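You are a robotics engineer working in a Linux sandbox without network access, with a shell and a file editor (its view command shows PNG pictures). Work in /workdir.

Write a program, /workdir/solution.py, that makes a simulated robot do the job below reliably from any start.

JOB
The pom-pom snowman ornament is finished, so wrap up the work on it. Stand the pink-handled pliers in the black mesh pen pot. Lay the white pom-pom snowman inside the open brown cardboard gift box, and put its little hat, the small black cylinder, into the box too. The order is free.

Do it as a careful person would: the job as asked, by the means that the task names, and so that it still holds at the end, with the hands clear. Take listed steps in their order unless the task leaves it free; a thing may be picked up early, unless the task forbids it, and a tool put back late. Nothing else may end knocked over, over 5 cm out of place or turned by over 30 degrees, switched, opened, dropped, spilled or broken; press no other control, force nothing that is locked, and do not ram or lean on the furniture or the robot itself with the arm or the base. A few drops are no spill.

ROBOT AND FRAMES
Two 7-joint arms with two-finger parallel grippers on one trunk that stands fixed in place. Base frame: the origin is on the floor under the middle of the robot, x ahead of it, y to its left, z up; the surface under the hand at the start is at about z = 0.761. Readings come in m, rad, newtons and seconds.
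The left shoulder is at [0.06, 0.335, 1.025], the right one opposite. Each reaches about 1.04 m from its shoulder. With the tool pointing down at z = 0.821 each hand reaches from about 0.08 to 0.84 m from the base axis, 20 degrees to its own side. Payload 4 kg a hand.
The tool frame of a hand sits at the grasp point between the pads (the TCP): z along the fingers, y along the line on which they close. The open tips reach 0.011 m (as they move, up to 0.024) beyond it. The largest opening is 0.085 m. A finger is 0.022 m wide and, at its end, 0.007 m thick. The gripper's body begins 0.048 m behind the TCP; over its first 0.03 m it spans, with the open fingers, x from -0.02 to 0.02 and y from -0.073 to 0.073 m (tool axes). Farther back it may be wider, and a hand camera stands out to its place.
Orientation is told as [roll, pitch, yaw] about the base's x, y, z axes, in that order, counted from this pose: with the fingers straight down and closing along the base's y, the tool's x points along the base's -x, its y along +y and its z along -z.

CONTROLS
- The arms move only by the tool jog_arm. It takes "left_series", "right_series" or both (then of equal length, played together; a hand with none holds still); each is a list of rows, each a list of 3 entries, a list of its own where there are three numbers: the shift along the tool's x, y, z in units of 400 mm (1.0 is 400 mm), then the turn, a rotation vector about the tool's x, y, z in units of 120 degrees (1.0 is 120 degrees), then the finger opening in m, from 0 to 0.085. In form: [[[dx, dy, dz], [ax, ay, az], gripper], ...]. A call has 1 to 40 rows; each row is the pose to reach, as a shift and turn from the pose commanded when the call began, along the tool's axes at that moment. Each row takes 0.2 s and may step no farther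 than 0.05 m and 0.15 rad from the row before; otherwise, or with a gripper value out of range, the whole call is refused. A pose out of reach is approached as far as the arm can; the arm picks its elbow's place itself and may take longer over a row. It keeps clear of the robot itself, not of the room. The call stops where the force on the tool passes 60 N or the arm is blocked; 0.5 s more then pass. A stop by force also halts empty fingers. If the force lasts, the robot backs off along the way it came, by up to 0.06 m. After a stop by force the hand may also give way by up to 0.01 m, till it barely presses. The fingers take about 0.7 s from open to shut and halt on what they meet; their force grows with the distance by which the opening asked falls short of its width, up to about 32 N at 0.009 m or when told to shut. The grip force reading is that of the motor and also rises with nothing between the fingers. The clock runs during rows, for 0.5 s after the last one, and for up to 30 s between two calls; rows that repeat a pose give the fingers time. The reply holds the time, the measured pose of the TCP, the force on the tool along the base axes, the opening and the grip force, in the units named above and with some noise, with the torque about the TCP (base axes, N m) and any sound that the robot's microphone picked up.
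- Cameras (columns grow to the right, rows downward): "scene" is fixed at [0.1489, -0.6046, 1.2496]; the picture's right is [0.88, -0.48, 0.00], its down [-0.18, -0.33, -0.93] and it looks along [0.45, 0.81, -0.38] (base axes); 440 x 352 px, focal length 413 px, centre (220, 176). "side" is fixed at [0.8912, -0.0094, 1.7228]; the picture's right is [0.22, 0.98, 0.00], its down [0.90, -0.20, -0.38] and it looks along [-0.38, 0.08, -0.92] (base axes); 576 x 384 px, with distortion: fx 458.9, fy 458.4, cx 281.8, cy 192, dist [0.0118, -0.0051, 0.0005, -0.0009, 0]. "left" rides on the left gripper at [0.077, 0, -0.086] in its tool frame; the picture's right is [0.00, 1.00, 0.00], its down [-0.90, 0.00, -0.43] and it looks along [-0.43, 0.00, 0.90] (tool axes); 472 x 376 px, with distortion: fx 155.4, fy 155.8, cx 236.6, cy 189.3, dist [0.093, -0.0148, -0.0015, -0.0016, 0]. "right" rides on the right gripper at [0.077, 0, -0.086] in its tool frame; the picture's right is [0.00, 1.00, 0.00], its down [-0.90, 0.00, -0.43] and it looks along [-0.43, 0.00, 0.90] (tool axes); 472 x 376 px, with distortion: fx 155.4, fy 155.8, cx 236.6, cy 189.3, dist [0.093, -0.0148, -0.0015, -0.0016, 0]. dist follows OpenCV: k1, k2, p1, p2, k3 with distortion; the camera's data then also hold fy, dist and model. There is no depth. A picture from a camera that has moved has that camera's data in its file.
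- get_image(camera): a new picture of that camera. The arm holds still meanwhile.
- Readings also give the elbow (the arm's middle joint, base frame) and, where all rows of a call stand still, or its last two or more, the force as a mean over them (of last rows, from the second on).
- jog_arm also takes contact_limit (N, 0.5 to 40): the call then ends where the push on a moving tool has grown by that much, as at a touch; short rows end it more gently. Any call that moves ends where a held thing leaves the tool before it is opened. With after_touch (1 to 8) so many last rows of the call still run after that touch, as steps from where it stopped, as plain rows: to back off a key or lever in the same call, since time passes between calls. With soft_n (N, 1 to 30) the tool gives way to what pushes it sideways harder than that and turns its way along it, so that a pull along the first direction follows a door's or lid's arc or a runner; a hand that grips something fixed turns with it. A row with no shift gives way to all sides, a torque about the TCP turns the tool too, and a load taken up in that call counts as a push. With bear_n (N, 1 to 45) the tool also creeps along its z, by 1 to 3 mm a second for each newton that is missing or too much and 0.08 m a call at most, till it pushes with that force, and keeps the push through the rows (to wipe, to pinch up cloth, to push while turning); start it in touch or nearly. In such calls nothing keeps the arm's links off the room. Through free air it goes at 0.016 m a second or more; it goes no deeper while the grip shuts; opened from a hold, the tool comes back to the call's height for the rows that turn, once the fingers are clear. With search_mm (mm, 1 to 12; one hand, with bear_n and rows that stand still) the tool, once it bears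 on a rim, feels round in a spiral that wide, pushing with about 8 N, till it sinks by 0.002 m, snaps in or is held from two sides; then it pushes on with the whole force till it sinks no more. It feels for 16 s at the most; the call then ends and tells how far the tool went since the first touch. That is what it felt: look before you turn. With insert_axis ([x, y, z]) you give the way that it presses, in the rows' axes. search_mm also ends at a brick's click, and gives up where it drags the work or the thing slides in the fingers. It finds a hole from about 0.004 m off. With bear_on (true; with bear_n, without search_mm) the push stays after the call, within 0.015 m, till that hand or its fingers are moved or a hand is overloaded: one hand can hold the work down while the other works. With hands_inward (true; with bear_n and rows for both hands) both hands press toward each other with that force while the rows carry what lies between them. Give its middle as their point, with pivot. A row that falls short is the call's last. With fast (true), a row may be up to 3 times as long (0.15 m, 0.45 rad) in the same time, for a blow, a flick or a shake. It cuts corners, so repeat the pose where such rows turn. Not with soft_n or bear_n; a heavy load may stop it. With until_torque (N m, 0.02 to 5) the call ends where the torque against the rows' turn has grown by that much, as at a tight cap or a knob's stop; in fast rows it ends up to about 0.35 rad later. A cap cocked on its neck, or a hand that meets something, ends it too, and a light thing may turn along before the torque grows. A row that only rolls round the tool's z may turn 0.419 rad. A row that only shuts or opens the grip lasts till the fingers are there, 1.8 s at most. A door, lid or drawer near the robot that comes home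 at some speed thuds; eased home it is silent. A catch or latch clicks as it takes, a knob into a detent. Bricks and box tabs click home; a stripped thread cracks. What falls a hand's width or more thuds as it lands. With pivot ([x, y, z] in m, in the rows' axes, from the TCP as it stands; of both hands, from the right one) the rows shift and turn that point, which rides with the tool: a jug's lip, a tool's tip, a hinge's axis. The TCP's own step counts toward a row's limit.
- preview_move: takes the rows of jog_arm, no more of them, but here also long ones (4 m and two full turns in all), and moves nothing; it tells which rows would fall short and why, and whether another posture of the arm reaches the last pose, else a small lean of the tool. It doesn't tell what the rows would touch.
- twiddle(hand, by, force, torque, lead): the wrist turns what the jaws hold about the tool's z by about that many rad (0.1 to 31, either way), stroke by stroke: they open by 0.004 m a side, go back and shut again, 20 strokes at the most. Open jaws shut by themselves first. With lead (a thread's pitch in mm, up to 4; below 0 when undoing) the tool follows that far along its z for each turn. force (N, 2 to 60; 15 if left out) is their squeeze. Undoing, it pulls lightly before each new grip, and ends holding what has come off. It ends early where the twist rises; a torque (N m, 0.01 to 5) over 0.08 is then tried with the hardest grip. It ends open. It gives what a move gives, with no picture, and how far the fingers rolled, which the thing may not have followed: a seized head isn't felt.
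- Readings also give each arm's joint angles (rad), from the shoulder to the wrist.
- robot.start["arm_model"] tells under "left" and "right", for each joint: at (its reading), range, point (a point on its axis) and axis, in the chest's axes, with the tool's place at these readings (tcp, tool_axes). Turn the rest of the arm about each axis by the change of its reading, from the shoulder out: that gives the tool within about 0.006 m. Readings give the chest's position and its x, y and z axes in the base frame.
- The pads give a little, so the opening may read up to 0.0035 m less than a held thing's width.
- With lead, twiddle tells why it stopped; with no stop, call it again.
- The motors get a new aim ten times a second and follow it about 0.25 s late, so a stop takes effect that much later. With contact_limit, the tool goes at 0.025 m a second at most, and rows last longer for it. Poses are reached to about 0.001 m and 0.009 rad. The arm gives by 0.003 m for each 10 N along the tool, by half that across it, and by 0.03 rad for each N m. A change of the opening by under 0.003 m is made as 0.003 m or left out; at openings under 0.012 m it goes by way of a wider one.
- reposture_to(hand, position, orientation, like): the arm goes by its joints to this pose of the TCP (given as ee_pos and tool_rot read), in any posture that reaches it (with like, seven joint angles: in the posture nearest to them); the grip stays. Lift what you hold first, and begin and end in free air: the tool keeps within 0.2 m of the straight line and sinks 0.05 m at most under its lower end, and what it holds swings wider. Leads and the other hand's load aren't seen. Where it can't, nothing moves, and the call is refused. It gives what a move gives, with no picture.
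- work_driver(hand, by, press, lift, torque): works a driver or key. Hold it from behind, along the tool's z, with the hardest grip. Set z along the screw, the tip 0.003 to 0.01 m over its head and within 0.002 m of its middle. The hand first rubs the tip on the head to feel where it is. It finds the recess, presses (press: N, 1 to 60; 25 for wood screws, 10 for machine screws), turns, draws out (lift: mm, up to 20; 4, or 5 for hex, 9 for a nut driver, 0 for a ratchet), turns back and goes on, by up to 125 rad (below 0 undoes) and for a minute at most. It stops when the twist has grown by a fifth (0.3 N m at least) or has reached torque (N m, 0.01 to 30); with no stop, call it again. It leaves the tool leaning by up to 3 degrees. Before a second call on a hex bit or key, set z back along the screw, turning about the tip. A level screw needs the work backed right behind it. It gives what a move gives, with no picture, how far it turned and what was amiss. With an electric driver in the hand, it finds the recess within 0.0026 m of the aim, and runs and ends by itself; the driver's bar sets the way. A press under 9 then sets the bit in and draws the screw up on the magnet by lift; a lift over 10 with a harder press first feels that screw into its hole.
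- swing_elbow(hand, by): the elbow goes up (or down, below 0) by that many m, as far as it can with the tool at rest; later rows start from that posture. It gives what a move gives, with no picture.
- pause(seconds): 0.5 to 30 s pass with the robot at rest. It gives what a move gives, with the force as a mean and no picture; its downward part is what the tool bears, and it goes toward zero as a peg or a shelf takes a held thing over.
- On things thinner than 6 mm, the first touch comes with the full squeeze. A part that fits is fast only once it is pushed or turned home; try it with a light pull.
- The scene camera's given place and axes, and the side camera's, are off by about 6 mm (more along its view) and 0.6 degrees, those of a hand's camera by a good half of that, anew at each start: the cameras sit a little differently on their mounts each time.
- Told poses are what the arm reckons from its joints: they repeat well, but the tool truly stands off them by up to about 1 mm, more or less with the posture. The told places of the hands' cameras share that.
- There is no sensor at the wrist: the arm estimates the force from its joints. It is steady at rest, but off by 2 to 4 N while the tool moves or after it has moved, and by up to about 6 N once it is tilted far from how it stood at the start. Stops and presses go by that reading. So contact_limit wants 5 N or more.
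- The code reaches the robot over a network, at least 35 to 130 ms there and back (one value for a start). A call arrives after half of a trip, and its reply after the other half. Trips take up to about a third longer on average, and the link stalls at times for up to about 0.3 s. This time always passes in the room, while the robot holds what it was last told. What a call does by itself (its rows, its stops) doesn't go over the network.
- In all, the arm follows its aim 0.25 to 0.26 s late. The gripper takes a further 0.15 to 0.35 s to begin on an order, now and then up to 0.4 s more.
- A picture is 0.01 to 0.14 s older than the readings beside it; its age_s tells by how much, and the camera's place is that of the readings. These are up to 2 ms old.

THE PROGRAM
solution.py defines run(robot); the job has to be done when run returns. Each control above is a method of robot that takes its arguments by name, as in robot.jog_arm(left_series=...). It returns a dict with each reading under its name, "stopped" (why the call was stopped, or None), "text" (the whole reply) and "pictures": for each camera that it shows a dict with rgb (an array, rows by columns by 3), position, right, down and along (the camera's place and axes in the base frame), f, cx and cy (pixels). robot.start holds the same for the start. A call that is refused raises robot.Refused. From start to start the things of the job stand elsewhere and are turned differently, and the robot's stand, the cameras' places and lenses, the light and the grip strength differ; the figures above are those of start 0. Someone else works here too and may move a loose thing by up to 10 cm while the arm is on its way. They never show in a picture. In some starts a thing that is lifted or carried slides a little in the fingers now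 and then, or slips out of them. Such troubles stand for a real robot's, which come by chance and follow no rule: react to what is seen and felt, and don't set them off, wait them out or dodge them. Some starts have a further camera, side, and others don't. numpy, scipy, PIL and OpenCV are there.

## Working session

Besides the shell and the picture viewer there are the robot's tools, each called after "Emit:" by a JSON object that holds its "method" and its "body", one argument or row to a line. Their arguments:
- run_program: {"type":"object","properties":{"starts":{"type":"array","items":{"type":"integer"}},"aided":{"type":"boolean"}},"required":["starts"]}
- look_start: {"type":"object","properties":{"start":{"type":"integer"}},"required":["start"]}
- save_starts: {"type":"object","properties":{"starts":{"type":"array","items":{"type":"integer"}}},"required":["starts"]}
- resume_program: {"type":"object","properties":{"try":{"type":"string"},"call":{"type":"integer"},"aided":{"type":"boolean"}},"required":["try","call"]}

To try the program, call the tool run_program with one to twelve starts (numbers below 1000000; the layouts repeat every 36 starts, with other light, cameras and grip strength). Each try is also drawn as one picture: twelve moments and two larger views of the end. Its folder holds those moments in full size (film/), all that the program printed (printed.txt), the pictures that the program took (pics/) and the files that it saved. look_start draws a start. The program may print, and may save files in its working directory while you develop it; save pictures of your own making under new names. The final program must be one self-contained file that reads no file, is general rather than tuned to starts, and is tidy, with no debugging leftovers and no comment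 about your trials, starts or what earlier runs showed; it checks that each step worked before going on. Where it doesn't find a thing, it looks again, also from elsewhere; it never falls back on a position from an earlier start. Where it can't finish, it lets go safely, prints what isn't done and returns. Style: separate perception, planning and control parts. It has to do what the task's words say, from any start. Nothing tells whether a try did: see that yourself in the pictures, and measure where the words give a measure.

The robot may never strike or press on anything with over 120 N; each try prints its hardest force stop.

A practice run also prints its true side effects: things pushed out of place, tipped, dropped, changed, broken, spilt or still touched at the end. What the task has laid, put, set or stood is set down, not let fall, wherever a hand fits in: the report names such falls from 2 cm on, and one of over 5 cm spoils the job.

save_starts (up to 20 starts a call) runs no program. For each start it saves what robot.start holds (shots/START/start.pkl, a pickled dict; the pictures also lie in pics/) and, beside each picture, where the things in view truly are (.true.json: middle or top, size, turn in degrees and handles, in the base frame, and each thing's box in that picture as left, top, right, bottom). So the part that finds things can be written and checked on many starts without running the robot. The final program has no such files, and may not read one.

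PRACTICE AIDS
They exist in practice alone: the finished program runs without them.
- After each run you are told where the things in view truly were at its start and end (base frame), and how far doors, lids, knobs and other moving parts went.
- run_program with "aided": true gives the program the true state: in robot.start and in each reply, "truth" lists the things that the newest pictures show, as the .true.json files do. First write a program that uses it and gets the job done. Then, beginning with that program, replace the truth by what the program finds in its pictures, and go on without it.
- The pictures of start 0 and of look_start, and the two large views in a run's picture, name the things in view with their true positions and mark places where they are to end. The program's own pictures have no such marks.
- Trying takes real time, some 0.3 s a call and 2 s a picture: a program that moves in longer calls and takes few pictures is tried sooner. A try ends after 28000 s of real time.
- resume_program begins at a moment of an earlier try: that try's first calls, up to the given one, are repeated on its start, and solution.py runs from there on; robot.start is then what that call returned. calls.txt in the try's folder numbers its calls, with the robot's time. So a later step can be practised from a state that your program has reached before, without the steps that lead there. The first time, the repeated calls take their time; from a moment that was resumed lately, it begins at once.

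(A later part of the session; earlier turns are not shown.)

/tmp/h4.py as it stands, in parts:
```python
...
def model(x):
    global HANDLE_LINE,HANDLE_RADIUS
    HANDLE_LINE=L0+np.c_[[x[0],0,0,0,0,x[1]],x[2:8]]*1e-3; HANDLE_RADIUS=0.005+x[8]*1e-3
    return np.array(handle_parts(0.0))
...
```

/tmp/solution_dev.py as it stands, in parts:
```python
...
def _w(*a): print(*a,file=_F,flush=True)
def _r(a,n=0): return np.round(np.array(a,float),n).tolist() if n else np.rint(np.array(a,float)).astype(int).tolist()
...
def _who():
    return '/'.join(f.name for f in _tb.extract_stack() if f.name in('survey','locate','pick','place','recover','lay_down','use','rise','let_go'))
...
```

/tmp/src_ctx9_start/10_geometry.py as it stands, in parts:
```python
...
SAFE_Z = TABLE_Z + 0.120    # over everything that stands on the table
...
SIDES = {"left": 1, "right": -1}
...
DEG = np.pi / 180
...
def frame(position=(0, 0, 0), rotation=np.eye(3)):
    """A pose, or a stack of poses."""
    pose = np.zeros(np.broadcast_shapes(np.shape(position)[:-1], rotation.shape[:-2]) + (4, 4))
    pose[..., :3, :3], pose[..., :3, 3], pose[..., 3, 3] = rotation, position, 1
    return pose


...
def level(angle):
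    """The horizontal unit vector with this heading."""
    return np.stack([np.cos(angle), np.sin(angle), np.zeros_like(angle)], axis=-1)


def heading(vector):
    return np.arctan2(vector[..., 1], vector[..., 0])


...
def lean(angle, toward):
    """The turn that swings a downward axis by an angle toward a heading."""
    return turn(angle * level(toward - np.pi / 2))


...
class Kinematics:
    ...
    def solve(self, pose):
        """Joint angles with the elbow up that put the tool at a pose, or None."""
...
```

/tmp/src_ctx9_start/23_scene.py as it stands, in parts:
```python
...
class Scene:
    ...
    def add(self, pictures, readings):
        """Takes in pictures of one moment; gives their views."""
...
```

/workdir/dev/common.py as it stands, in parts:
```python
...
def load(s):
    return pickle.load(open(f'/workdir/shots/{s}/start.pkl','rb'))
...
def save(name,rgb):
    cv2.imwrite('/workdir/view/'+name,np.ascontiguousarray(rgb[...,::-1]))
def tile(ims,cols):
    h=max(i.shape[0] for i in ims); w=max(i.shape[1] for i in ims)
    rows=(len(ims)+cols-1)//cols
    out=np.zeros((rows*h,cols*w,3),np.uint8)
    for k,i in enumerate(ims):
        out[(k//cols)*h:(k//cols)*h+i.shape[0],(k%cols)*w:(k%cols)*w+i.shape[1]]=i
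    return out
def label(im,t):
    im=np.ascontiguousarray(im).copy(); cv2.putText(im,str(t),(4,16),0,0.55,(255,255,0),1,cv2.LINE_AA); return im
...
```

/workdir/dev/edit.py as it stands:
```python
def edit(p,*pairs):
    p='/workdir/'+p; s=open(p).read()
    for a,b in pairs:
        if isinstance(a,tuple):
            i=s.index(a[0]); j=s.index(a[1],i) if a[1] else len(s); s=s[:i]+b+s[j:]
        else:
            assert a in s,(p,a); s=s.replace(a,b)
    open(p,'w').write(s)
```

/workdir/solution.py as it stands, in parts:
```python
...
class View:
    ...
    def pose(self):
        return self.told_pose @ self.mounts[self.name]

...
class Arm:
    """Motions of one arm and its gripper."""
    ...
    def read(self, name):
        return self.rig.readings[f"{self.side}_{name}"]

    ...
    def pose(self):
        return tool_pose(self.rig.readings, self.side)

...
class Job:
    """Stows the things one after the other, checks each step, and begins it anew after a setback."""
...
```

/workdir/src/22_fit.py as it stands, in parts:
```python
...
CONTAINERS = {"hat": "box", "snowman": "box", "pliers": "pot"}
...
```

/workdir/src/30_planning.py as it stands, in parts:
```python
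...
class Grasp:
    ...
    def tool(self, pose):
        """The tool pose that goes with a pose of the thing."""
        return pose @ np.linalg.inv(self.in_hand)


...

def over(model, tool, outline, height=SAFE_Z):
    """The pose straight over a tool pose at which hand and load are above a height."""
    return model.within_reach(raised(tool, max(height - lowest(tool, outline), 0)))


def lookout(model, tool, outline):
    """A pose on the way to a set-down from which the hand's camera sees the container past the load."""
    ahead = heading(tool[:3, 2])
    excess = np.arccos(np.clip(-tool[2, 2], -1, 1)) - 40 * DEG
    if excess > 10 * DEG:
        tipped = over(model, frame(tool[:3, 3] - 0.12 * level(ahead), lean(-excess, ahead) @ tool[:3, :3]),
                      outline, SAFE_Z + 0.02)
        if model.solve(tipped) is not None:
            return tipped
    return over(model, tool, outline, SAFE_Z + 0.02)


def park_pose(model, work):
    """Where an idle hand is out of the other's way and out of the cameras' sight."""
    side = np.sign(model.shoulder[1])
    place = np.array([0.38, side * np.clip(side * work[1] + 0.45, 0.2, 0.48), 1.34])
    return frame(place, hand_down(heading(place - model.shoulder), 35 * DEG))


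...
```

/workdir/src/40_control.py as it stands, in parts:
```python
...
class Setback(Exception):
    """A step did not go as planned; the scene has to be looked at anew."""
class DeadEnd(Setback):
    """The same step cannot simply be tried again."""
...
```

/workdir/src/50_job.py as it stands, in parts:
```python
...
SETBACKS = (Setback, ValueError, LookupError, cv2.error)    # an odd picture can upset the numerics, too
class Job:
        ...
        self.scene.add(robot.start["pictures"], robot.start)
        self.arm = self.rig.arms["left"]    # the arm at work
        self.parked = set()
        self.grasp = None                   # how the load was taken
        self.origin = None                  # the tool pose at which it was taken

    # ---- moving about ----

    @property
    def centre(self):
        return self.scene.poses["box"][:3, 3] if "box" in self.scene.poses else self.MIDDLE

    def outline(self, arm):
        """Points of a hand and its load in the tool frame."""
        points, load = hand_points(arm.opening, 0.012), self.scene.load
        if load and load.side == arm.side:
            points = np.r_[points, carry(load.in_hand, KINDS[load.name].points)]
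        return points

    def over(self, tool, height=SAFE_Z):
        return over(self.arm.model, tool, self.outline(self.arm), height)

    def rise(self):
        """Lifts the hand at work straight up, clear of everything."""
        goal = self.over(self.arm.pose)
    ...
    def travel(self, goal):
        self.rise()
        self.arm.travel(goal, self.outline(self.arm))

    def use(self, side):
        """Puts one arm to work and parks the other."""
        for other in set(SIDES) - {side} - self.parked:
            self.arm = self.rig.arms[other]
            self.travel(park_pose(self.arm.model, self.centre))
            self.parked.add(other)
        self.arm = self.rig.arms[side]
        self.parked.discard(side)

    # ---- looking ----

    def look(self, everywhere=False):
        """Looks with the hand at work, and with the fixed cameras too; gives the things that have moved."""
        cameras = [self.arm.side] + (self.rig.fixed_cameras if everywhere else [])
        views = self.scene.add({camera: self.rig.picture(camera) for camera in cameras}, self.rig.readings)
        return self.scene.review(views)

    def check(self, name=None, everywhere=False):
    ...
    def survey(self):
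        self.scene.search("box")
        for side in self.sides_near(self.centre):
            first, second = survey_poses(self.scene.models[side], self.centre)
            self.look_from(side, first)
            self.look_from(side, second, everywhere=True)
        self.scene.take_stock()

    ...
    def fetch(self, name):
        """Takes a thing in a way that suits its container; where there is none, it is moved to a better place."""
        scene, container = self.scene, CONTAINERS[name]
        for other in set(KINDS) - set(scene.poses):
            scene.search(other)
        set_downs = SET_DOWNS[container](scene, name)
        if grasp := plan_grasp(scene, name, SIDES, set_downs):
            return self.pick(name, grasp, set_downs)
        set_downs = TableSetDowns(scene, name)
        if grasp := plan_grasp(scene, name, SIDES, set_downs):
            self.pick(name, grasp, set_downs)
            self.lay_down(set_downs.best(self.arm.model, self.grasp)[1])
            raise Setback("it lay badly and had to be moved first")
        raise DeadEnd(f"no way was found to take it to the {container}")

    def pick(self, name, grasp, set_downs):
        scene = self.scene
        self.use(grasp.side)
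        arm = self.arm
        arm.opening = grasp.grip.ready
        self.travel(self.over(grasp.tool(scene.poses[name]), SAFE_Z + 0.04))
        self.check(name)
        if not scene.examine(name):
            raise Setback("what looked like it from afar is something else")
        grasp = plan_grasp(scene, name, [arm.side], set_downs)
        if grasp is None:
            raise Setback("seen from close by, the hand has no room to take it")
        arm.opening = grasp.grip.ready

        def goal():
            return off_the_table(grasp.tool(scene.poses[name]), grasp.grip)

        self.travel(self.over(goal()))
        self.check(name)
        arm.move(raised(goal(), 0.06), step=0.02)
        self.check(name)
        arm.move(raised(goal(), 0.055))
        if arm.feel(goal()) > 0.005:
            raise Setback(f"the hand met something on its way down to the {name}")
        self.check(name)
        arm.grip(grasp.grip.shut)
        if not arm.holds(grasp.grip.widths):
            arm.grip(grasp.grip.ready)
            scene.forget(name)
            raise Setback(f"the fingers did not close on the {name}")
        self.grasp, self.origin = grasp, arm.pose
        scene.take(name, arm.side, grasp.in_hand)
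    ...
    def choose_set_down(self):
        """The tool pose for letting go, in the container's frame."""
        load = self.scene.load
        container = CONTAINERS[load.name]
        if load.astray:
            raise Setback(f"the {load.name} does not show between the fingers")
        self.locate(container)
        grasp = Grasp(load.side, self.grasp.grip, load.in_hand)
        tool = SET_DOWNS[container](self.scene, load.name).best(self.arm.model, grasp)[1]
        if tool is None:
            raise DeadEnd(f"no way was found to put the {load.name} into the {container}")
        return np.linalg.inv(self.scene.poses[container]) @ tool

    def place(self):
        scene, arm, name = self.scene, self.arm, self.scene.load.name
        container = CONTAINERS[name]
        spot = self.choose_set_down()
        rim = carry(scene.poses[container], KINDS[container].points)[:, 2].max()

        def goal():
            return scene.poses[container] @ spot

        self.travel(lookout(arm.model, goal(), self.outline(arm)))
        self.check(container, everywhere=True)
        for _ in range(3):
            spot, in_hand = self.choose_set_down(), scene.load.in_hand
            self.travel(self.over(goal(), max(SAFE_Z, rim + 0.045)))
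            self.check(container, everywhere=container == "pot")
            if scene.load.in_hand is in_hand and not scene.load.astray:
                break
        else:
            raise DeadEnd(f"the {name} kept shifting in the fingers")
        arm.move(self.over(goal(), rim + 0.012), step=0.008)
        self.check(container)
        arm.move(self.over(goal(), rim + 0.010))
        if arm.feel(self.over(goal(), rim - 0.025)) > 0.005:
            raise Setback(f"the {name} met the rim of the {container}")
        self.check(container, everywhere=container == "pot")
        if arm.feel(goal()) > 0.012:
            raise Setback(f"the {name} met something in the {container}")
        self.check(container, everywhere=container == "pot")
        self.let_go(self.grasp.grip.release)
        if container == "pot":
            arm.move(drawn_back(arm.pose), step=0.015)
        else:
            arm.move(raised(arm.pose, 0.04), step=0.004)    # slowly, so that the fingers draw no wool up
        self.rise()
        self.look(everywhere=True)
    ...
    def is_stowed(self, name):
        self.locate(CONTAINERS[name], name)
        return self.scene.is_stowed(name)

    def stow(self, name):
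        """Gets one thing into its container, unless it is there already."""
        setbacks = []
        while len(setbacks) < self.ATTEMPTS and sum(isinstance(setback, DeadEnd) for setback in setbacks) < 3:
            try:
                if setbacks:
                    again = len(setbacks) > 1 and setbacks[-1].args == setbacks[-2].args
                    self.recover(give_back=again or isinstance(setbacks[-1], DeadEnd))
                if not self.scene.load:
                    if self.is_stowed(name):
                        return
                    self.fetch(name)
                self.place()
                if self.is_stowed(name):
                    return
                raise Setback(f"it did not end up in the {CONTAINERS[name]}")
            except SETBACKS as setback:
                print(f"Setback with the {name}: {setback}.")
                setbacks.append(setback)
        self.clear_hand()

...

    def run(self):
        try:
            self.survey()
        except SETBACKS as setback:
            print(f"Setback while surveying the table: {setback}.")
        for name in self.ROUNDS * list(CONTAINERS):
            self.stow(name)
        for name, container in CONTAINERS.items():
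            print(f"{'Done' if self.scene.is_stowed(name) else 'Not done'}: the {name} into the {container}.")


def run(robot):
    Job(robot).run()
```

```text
truly, at the end (base frame, m): cutting pliers middle [0.964, 0.029, 0.842], turned 162.0 degrees; pen pot middle [0.951, 0.045, 0.81], turned 66.0 degrees; pom-pom snowman middle [0.727, -0.11, 0.789]; gift box top [0.728, -0.106, 0.765], turned -45.0 degrees; toy hat crown middle [0.753, -0.101, 0.776], turned -30.0 degrees; gift box middle [0.728, -0.106, 0.796], turned -45.0 degrees; pliers handle middle [0.971, 0.049, 0.841], turned to -0.0 degrees (shut 0.0, open 38.0); pipe cleaner middle [0.802, 0.125, 0.763]; grey second winding arch middle [0.849, 0.194, 0.769], turned to 0.0 degrees (shut 0.0, open 120.0); pipe cleaner middle [0.761, 0.017, 0.763]; pom-pom maker middle [0.862, 0.199, 0.771], turned -60.0 degrees; grey first winding arch middle [0.874, 0.204, 0.769], turned to -0.0 degrees (shut 0.0, open 120.0); ribbon spool middle [0.753, 0.167, 0.767], turned -69.0 degrees; checked ribbon middle [0.745, 0.17, 0.766], its own corners [[0.757, 0.194, 0.763], [0.686, 0.156, 0.761], [0.686, 0.156, 0.77], [0.757, 0.194, 0.772]], 36% lying open; brown first winding arch middle [0.925, 0.207, 0.769], turned to 0.0 degrees (shut 0.0, open 120.0); pom-pom maker middle [0.911, 0.216, 0.771], turned -115.0 degrees
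truly, parts that move: glue gun trigger turns from 0 (shut) to 16 (open) degrees: -0 at the start, -0 to -0 on the way, -0 at the end; pliers handle turns from 0 (shut) to 38 (open) degrees: -0 at the start, -0 to -0 on the way, -0 at the end; grey second winding arch turns from 0 (shut) to 120 (open) degrees: 0 at the start, 0 to 0 on the way, 0 at the end; grey first winding arch turns from 0 (shut) to 120 (open) degrees: -0 at the start, -0 to -0 on the way, -0 at the end; brown second winding arch turns from 0 (shut) to 120 (open) degrees: -0 at the start, -0 to -0 on the way, -0 at the end; heat switch slides from 0 (shut) to 5 (open) mm: -0 at the start, -0 to -0 on the way, -0 at the end; wire stand turns from 0 (shut) to 100 (open) degrees: -0 at the start, -0 to -0 on the way, -0 at the end; brown first winding arch turns from 0 (shut) to 120 (open) degrees: 0 at the start, 0 to 0 on the way, 0 at the end
Done: the hat into the box.
Done: the snowman into the box.
Done: the pliers into the pot.

start 1011: the program ran to its end; ended at 156 s after 111 calls; force stops 0; side effects: none; picture: runs/034_start1011/film.png
truly, at the start (base frame, m): cutting pliers middle [0.503, 0.083, 0.766], turned 165.0 degrees; pen pot middle [0.773, 0.26, 0.81], turned -16.0 degrees; pom-pom snowman middle [0.635, -0.128, 0.784]; gift box top [0.482, -0.051, 0.765], turned 128.0 degrees; toy hat crown middle [0.446, -0.244, 0.772], turned 123.0 degrees; gift box middle [0.482, -0.051, 0.796], turned 128.0 degrees; glue gun middle [0.656, -0.208, 0.81], turned 48.0 degrees; pliers handle middle [0.508, 0.104, 0.766], turned to -0.0 degrees (shut 0.0, open 38.0); checked ribbon middle [0.507, 0.197, 0.766], its own corners [[0.498, 0.223, 0.763], [0.475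, 0.145, 0.761], [0.476, 0.145, 0.77], [0.498, 0.223, 0.772]], 36% lying open; ribbon spool middle [0.514, 0.2, 0.767], turned -24.0 degrees
truly, at the end (base frame, m): cutting pliers middle [0.791, 0.249, 0.834], turned 131.0 degrees; pen pot middle [0.781, 0.252, 0.81], turned -17.0 degrees; pom-pom snowman middle [0.475, -0.045, 0.792]; gift box top [0.482, -0.051, 0.765], turned 128.0 degrees; toy hat crown middle [0.512, -0.045, 0.776], turned 99.0 degrees; gift box middle [0.482, -0.051, 0.796], turned 128.0 degrees; pliers handle middle [0.772, 0.238, 0.834], turned to -0.0 degrees (shut 0.0, open 38.0); brown first winding arch middle [0.608, 0.35, 0.769], turned to 0.0 degrees (shut 0.0, open 120.0); pom-pom maker middle [0.592, 0.347, 0.771], turned -70.0 degrees; pipe cleaner middle [0.868, 0.422, 0.763]; grey first winding arch middle [0.574, 0.312, 0.769], turned to -0.0 degrees (shut 0.0, open 120.0); pom-pom maker middle [0.569, 0.3, 0.771], turned -15.0 degrees; pipe cleaner middle [0.579, 0.205, 0.763]; grey second winding arch middle [0.563, 0.287, 0.769], turned to 0.0 degrees (shut 0.0, open 120.0); brown second winding arch middle [0.576, 0.343, 0.769], turned to -0.0 degrees (shut 0.0, open 120.0); pipe cleaner middle [0.897, 0.422, 0.763]
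truly, parts that move: pliers handle turns from 0 (shut) to 38 (open) degrees: -0 at the start, -0 to -0 on the way, -0 at the end; grey second winding arch turns from 0 (shut) to 120 (open) degrees: 0 at the start, 0 to 0 on the way, 0 at the end; grey first winding arch turns from 0 (shut) to 120 (open) degrees: -0 at the start, -0 to -0 on the way, -0 at the end; brown second winding arch turns from 0 (shut) to 120 (open) degrees: -0 at the start, -0 to -0 on the way, -0 at the end; glue gun trigger turns from 0 (shut) to 16 (open) degrees: -0 at the start, -0 to -0 on the way, -0 at the end; heat switch slides from 0 (shut) to 5 (open) mm: -0 at the start, -0 to -0 on the way, -0 at the end; wire stand turns from 0 (shut) to 100 (open) degrees: -0 at the start, -0 to -0 on the way, -0 at the end; brown first winding arch turns from 0 (shut) to 120 (open) degrees: 0 at the start, 0 to 0 on the way, 0 at the end
Setback with the pliers: the pliers met the rim of the pot.
Done: the hat into the box.
Done: the snowman into the box.
Done: the pliers into the pot.
```

```bash
cd /workdir && cp solution.py dev/solution_034.py; ls runs/034_start1001/pics | tail -42 | tr '\n' ' '; ls runs/034_start1001/film; cat > dev/ends.py <<'E'
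# usage: ends.py PREFIX [starts]  crops of box and pot from the try's own last pictures
import sys,glob,json,os,re,numpy as np,cv2
sys.path.insert(0,'/workdir/dev')
from common import save,tile,label
print(json.load(open(sorted(glob.glob('/workdir/runs/034_start1001/pics/*.json'))[-1])).keys())
E
python dev/ends.py
```

```text
097_left.json 097_left.png 100_left.json 100_left.png 102_left.json 102_left.png 105_left.json 105_left.png 109_left.json 109_left.png 111_left.json 111_left.png 112_scene.json 112_scene.png 113_side.json 113_side.png 115_left.json 115_left.png 116_scene.json 116_scene.png 117_side.json 117_side.png 119_left.json 119_left.png 122_left.json 122_left.png 123_scene.json 123_scene.png 124_side.json 124_side.png 126_left.json 126_left.png 127_scene.json 127_scene.png 128_side.json 128_side.png 131_left.json 131_left.png 132_scene.json 132_scene.png 133_side.json 133_side.png 00_0s.png
01_19s.png
02_32s.png
03_53s.png
04_67s.png
05_85s.png
06_102s.png
07_115s.png
08_131s.png
09_148s.png
10_165s.png
11_173s.png
dict_keys(['position', 'right', 'down', 'along', 'f', 'cx', 'cy', 'fy', 'dist', 'model', 'age_s'])
```

View /workdir/runs/034_start1011/film.png

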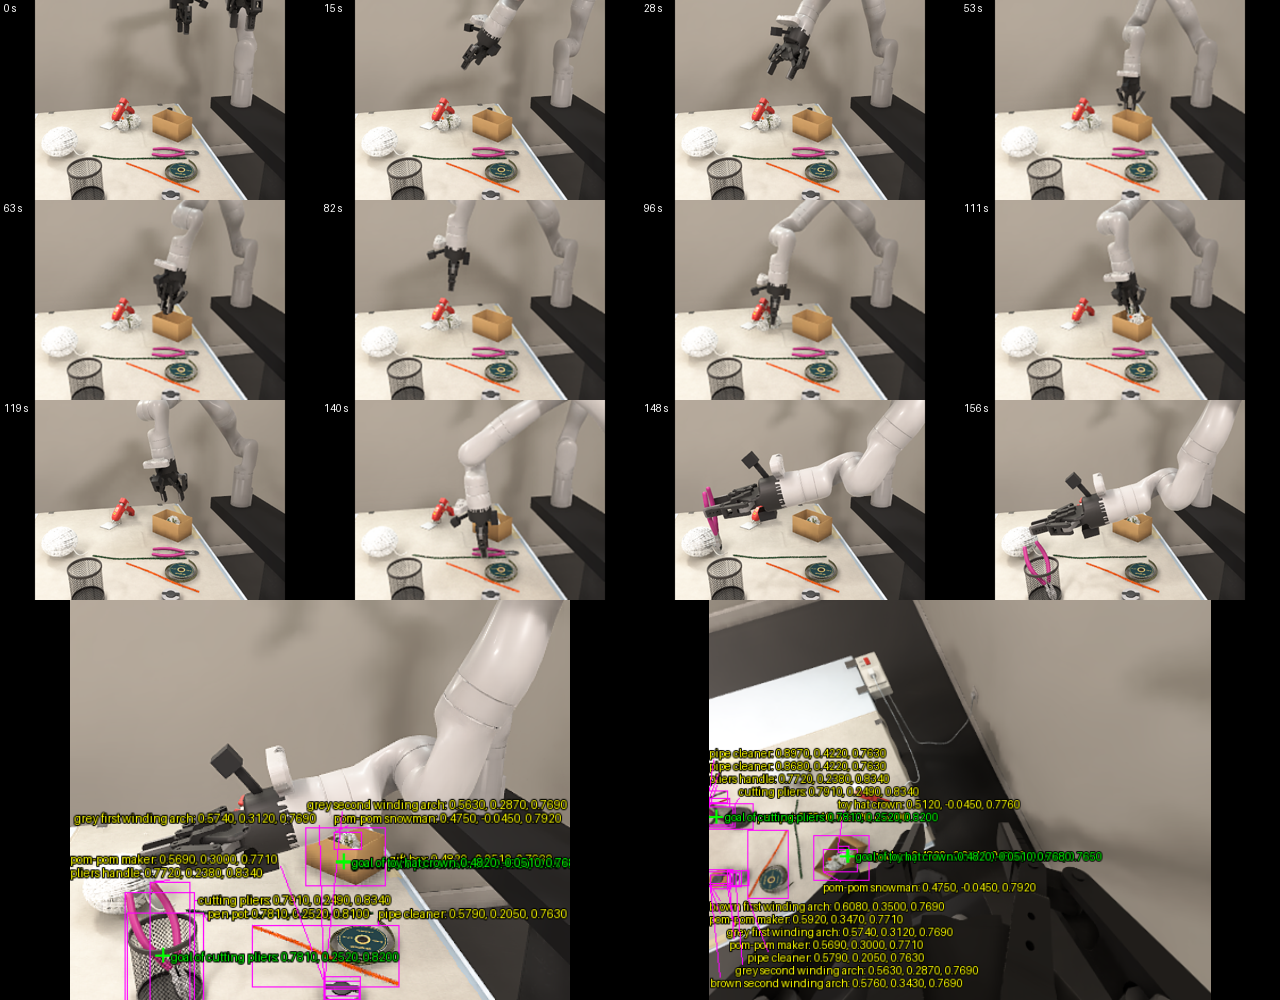

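```bash
cd /workdir && ls runs/034_start1001; cat runs/034_start1001/printed.txt | head -5; cat > dev/ends.py <<'E'
# usage: ends.py TRY:x,y ...  the last pictures that look down into the box at x,y
import sys,glob,json,numpy as np,cv2
sys.path.insert(0,'/workdir/dev')
from common import save,tile,label
ims=[]
for a in sys.argv[1:]:
    run,xy=a.split(':'); P=np.array([*map(float,xy.split(',')),0.785]); got=[]
    for f in sorted(glob.glob(f'/workdir/runs/{run}/pics/*.json')):
        c=json.load(open(f)); d=P-c['position']; l=np.array([c['right'],c['down'],c['along']])@d
        if l[2]<0.05 or -d[2]/np.linalg.norm(d)<0.88 or 'side' in f: continue
        u=l[:2]/l[2]*c['f']+[c['cx'],c['cy']]
        im=cv2.imread(f[:-4]+'png')[...,::-1]
        if not(20<u[0]<im.shape[1]-20 and 20<u[1]<im.shape[0]-20): continue
        r=0.11*c['f']/l[2]; k=160/r
        got.append(label(cv2.warpAffine(im,np.array([[k,0,160-k*u[0]],[0,k,160-k*u[1]]]),(320,320),flags=cv2.INTER_CUBIC),run[4:]+' '+f.split('/')[-1][:-5]))
    ims+=got[-4:]
save('a.png',tile(ims,4))
E
python dev/ends.py 034_start1001:0.54,0.34 034_start1004:0.658,-0.177
```

```text
calls.txt
film
film.png
pics
printed.txt
solution.py
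Done: the hat into the box.
Done: the snowman into the box.
Done: the pliers into the pot.
```

View /workdir/view/a.png

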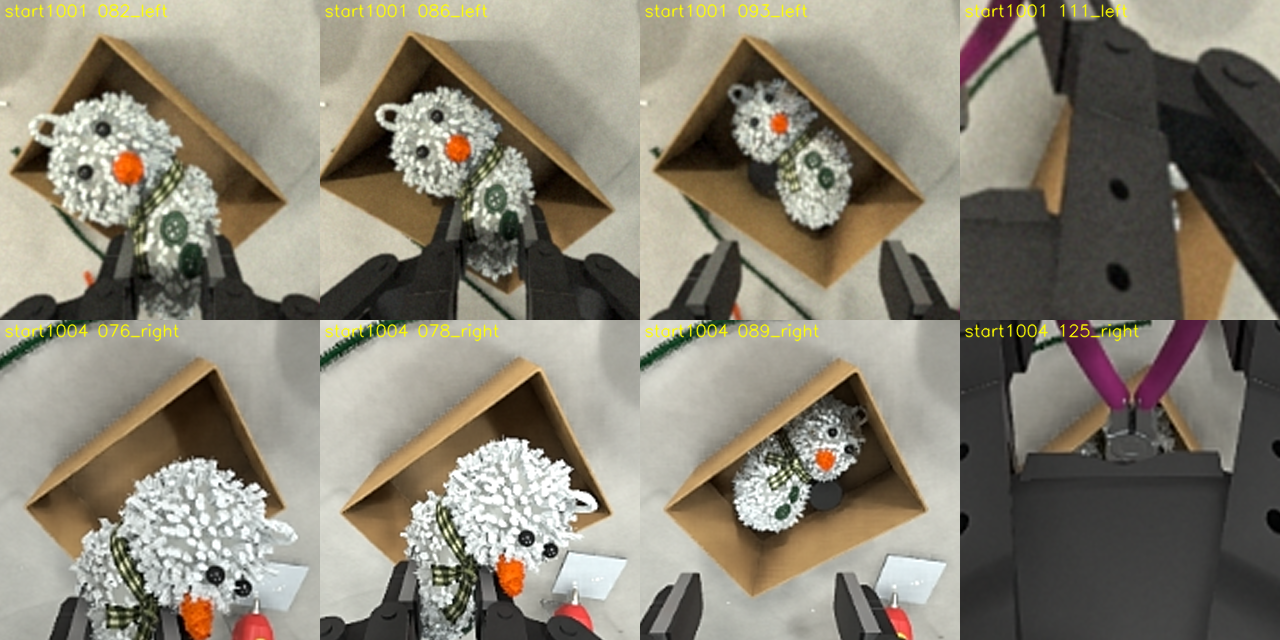

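```bash
cd /workdir && cat > /tmp/e.py <<'E'
import sys; sys.path.insert(0,'/workdir/dev')
from edit import edit
edit('src/30_planning.py',
('def over(model, tool, outline, height=SAFE_Z):','def over(model, tool, outline, height):'),
(('def lookout(','def park_pose'),'''def lookout(model, tool, outline, height):
    """A pose on the way to a set-down from which the hand's camera sees the container past the load."""
    ahead = heading(tool[:3, 2])
    excess = np.arccos(np.clip(-tool[2, 2], -1, 1)) - 40 * DEG
    if excess > 10 * DEG:
        tipped = frame(tool[:3, 3] - 0.12 * level(ahead), lean(-excess, ahead) @ tool[:3, :3])
        if model.solve(tipped := over(model, tipped, outline, height)) is not None:
            return tipped
    return over(model, tool, outline, height)


'''))
edit('src/50_job.py',
('''    def outline(self, arm):''','''    @property
    def headroom(self):
        """The height that a travelling hand keeps above; pliers that stand in the pot tower over the rest."""
        scene = self.scene
        in_hand = scene.load and scene.load.name == "pliers"
        lying = "pliers" in scene.poses and not scene.is_stowed("pliers")
        return SAFE_Z if in_hand or lying else SAFE_Z + 0.045

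    def outline(self, arm):'''),
('''    def over(self, tool, height=SAFE_Z):
        return over(self.arm.model, tool, self.outline(self.arm), height)
''','''    def over(self, tool, height=None):
        return over(self.arm.model, tool, self.outline(self.arm), height or self.headroom)
'''),
(('    def use(self, side):','    # ---- looking'),'''    def park(self, side):
        if side not in self.parked:
            self.arm = self.rig.arms[side]
            self.travel(park_pose(self.arm.model, self.centre))
            self.parked.add(side)

    def use(self, side):
        """Puts one arm to work and parks the other."""
        self.park(next(other for other in SIDES if other != side))
        self.arm = self.rig.arms[side]
        self.parked.discard(side)

'''),
('raise Setback("it lay badly and had to be moved first")','raise Setback(f"the {name} had to be moved to a better place first")'),
('raise DeadEnd(f"no way was found to take it to the {container}")','raise DeadEnd(f"no way was found to take the {name} to the {container}")'),
('grasp.tool(scene.poses[name]), SAFE_Z + 0.04))','grasp.tool(scene.poses[name]), SAFE_Z + 0.045))'),
('"what looked like it from afar is something else"','f"what looked like the {name} from afar is something else"'),
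('"seen from close by, the hand has no room to take it"','f"seen from close by, the hand has no room to take the {name}"'),
('f"the hand met something on its way down to the {name}"','f"the hand stopped short on its way down to the {name}"'),
('f"the {load.name} does not show between the fingers"','f"the hand\'s camera does not show the {load.name} between the fingers"'),
('lookout(arm.model, goal(), self.outline(arm))','lookout(arm.model, goal(), self.outline(arm), self.headroom + 0.02)'),
('max(SAFE_Z, rim + 0.045)','max(self.headroom, rim + 0.045)'),
('f"the {name} met the rim of the {container}"','f"the hand stopped short at the rim of the {container}"'),
('f"the {name} met something in the {container}"','f"the hand stopped short on its way down into the {container}"'),
('f"it did not end up in the {CONTAINERS[name]}"','f"the {name} did not end up in the {CONTAINERS[name]}"'),
(('    def run(self):','def run(robot)'),'''    def run(self):
        try:
            self.survey()
        except SETBACKS as setback:
            print(f"Setback while surveying the table: {setback}.")
        for name in self.ROUNDS * list(CONTAINERS):
            self.stow(name)
        try:
            self.park(self.arm.side)
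        except SETBACKS as setback:
            print(f"Setback while withdrawing the hand: {setback}.")
        for name, container in CONTAINERS.items():
            print(f"{'Done' if self.scene.is_stowed(name) else 'Not done'}: the {name} into the {container}.")


'''))
E
python /tmp/e.py && grep -n "SAFE_Z" src/*.py | cut -c1-150
```

```text
src/10_geometry.py:6:SAFE_Z = TABLE_Z + 0.120    # over everything that stands on the table
src/30_planning.py:14:        layers = [np.uint8(heights > z) for z in np.arange(TABLE_Z, SAFE_Z + 0.02, self.STEP)]
src/50_job.py:35:        return SAFE_Z if in_hand or lying else SAFE_Z + 0.045
src/50_job.py:149:        self.travel(self.over(grasp.tool(scene.poses[name]), SAFE_Z + 0.045))
```

```bash
cd /workdir && grep -h "left the tool" runs/0{21,23,29,30,32}_*/calls.log | sed -E 's/q \[[^]]*\] //; s/\(.*//' | cut -c1-120; ls -d runs/0{21,23,29,30,32}_* | wc -l; cat runs/0{21,23,29,30,32}_*/printed.txt | grep Setback | sed -E 's/row [0-9]+//; s/left|right//g' | sort | uniq -c | sort -rn | cut -c1-150
```

```text
152 pick/rise l 7  [543, -83, 856] [0, 0, 48] F [2, 2, 0] w 0.0365 0.0 stopped in row 5 
149 pick/rise r 7  [834, -76, 858] [0, 21, -137] F [0, 2, 1] w 0.0356 0.1 stopped in row 5 
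172 place l 8  [625, 182, 948] [7, 28, 168] F [-2, 0, 2] w 0.0364 0.1 stopped in row 6 
82 place r 8  [634, 24, 926] [4, 16, -101] F [-1, -1, 0] w 0.0121 0.0 stopped in row 5 
107 pick/rise l 6  [616, 134, 912] [0, -16, 135] F [-2, 1, -1] w 0.0123 0.0 stopped in row 6 
62 place r 25  [500, -183, 919] [3, -1, -158] F [2, 1, 0] w 0.0121 0.0 stopped in row 6 
143 pick/rise l 6  [585, 32, 843] [0, -7, 173] F [0, 1, 0] w 0.0365 0.0 stopped in row 4 
157 pick/rise l 7  [594, 204, 904] [0, 7, 46] F [2, 0, 0] w 0.032 0.0 stopped in row 7 
51 pick/rise l 6  [468, 457, 910] [0, -16, -180] F [1, -1, -2] w 0.0123 0.0 stopped in row 6 
237 pick/rise l 7  [428, 539, 856] [0, 0, 127] F [0, -1, 0] w 0.0356 0.1 stopped in row 5 
156 place l 25  [680, 64, 944] [0, 0, -3] F [1, -2, 0] w 0.0363 0.0 stopped in row 1 
61 pick/rise r 6  [535, -78, 914] [0, -16, -180] F [1, -1, 0] w 0.0125 0.1 stopped in row 6 
152 pick/rise l 7  [677, 314, 881] [0, 0, -127] F [1, 0, 0] w 0.0364 0.2 stopped in row 6 
54 place l 14  [496, 466, 916] [1, -16, 158] F [-1, -2, 1] w 0.0123 0.1 stopped in row 4 
170 recover/lay_down l 3 G [780, 102, 832] [0, -21, -1] F [-2, 0, 2] w 0.0364 0.2 stopped in row 1 
154 pick/rise l 7  [573, 100, 886] [0, 0, 78] F [3, 0, 1] w 0.0364 0.1 stopped in row 7 
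175 pick/rise l 7  [575, 92, 855] [0, 0, 79] F [3, 1, 1] w 0.0364 0.1 stopped in row 5 
135 pick/rise l 7  [437, 527, 851] [0, 0, 127] F [1, 0, 0] w 0.0361 0.0 stopped in row 5 
151 pick/rise l 7  [827, 240, 905] [0, 14, -168] F [0, 1, -3] w 0.0364 0.0 stopped in row 7 
60
     12 Setback with the pliers: the  hand did not get through (stopped in  ( hand): the held thing  the tool; the commanded pose is now the measured 
     10 Setback with the hat: the cameras show the hat out of place.
      8 Setback with the pliers: the  hand did not get through (stopped in  ( hand): the arm was blocked; the commanded pose is now the measured one).
      7 Setback with the pliers: they lay badly and had to be drawn clear first.
      7 Setback with the pliers: the  hand did not get through (out of reach).
      6 Setback with the hat: the  hand did not get through (stopped in  ( hand): the held thing  the tool; the commanded pose is now the measured one
      6 Setback with the hat: no way was found to take it to the box.
      5 Setback with the pliers: the cameras show the pot out of place.
      5 Setback with the hat: the fingers did not close on the hat.
      3 Setback with the pliers: no way was found to put the pliers into the pot.
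      3 Setback with the pliers: it lay badly and had to be moved first.
      2 Setback with the hat: the hand met something on its way down to the hat.
      1 Setback with the snowman: the fingers did not close on the snowman.
      1 Setback with the snowman: it did not end up in the box.
      1 Setback with the hat: what looked like it from afar is something else.
      1 Setback with the hat: the  hand did not get through (out of reach).
      1 Setback with the hat: seen from close by, the hand has no room to take it.
      1 Setback while clearing the hand: the  hand did not get through (stopped in  ( hand): the arm was blocked; the commanded pose is now the measur
```

```bash
cd /workdir && cat build.sh && cat > dev/drop.py <<'E'

# ---- development only: lose the load once per thing at a random point of the carry ----
_RNG=np.random.default_rng(); _DROPPED=set(); _JOB=[]
_ji=Job.__init__
def _jinit(s,robot):
    global _RNG
    _RNG=np.random.default_rng(int(robot.start['pictures']['scene']['rgb'].sum())); _ji(s,robot); _JOB.append(s)
Job.__init__=_jinit
_fo=Arm._follow; _LEFT={}
def _dropping(self,path,**o):
    load=_JOB[0].scene.load
    if load and not o and _who()=='place' and load.name not in _DROPPED and len(path)>3:
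        left=_LEFT.setdefault(load.name,int(_RNG.integers(2,16 if load.name!='pliers' else 24)))
        if left<len(path):
            _DROPPED.add(load.name); _fo(self,path[:max(left,1)]); shut=self.opening
            self.opening=min(0.085,self.read('grip_width')+(0.03 if load.name=='snowman' else 0.012)); _fo(self,[self.pose]*2); self.opening=shut; _fo(self,[self.pose])
            _w('      DROPPED (stopped)',load.name,_r(self.pose[:3,3]*1e3)); return 'the held thing left the tool'
        _LEFT[load.name]-=len(path)
    return _fo(self,path,**o)
Arm._follow=_dropping
E
./build.sh dev && cat dev/drop.py >> solution.py
```

```text
#!/bin/sh
cd /workdir; if [ "$1" = dev ]; then cat src/*.py dev/hooks.py > solution.py; else cat src/*.py > solution.py; fi; python -m py_compile solution.py && wc -l solution.py
2001 solution.py
```

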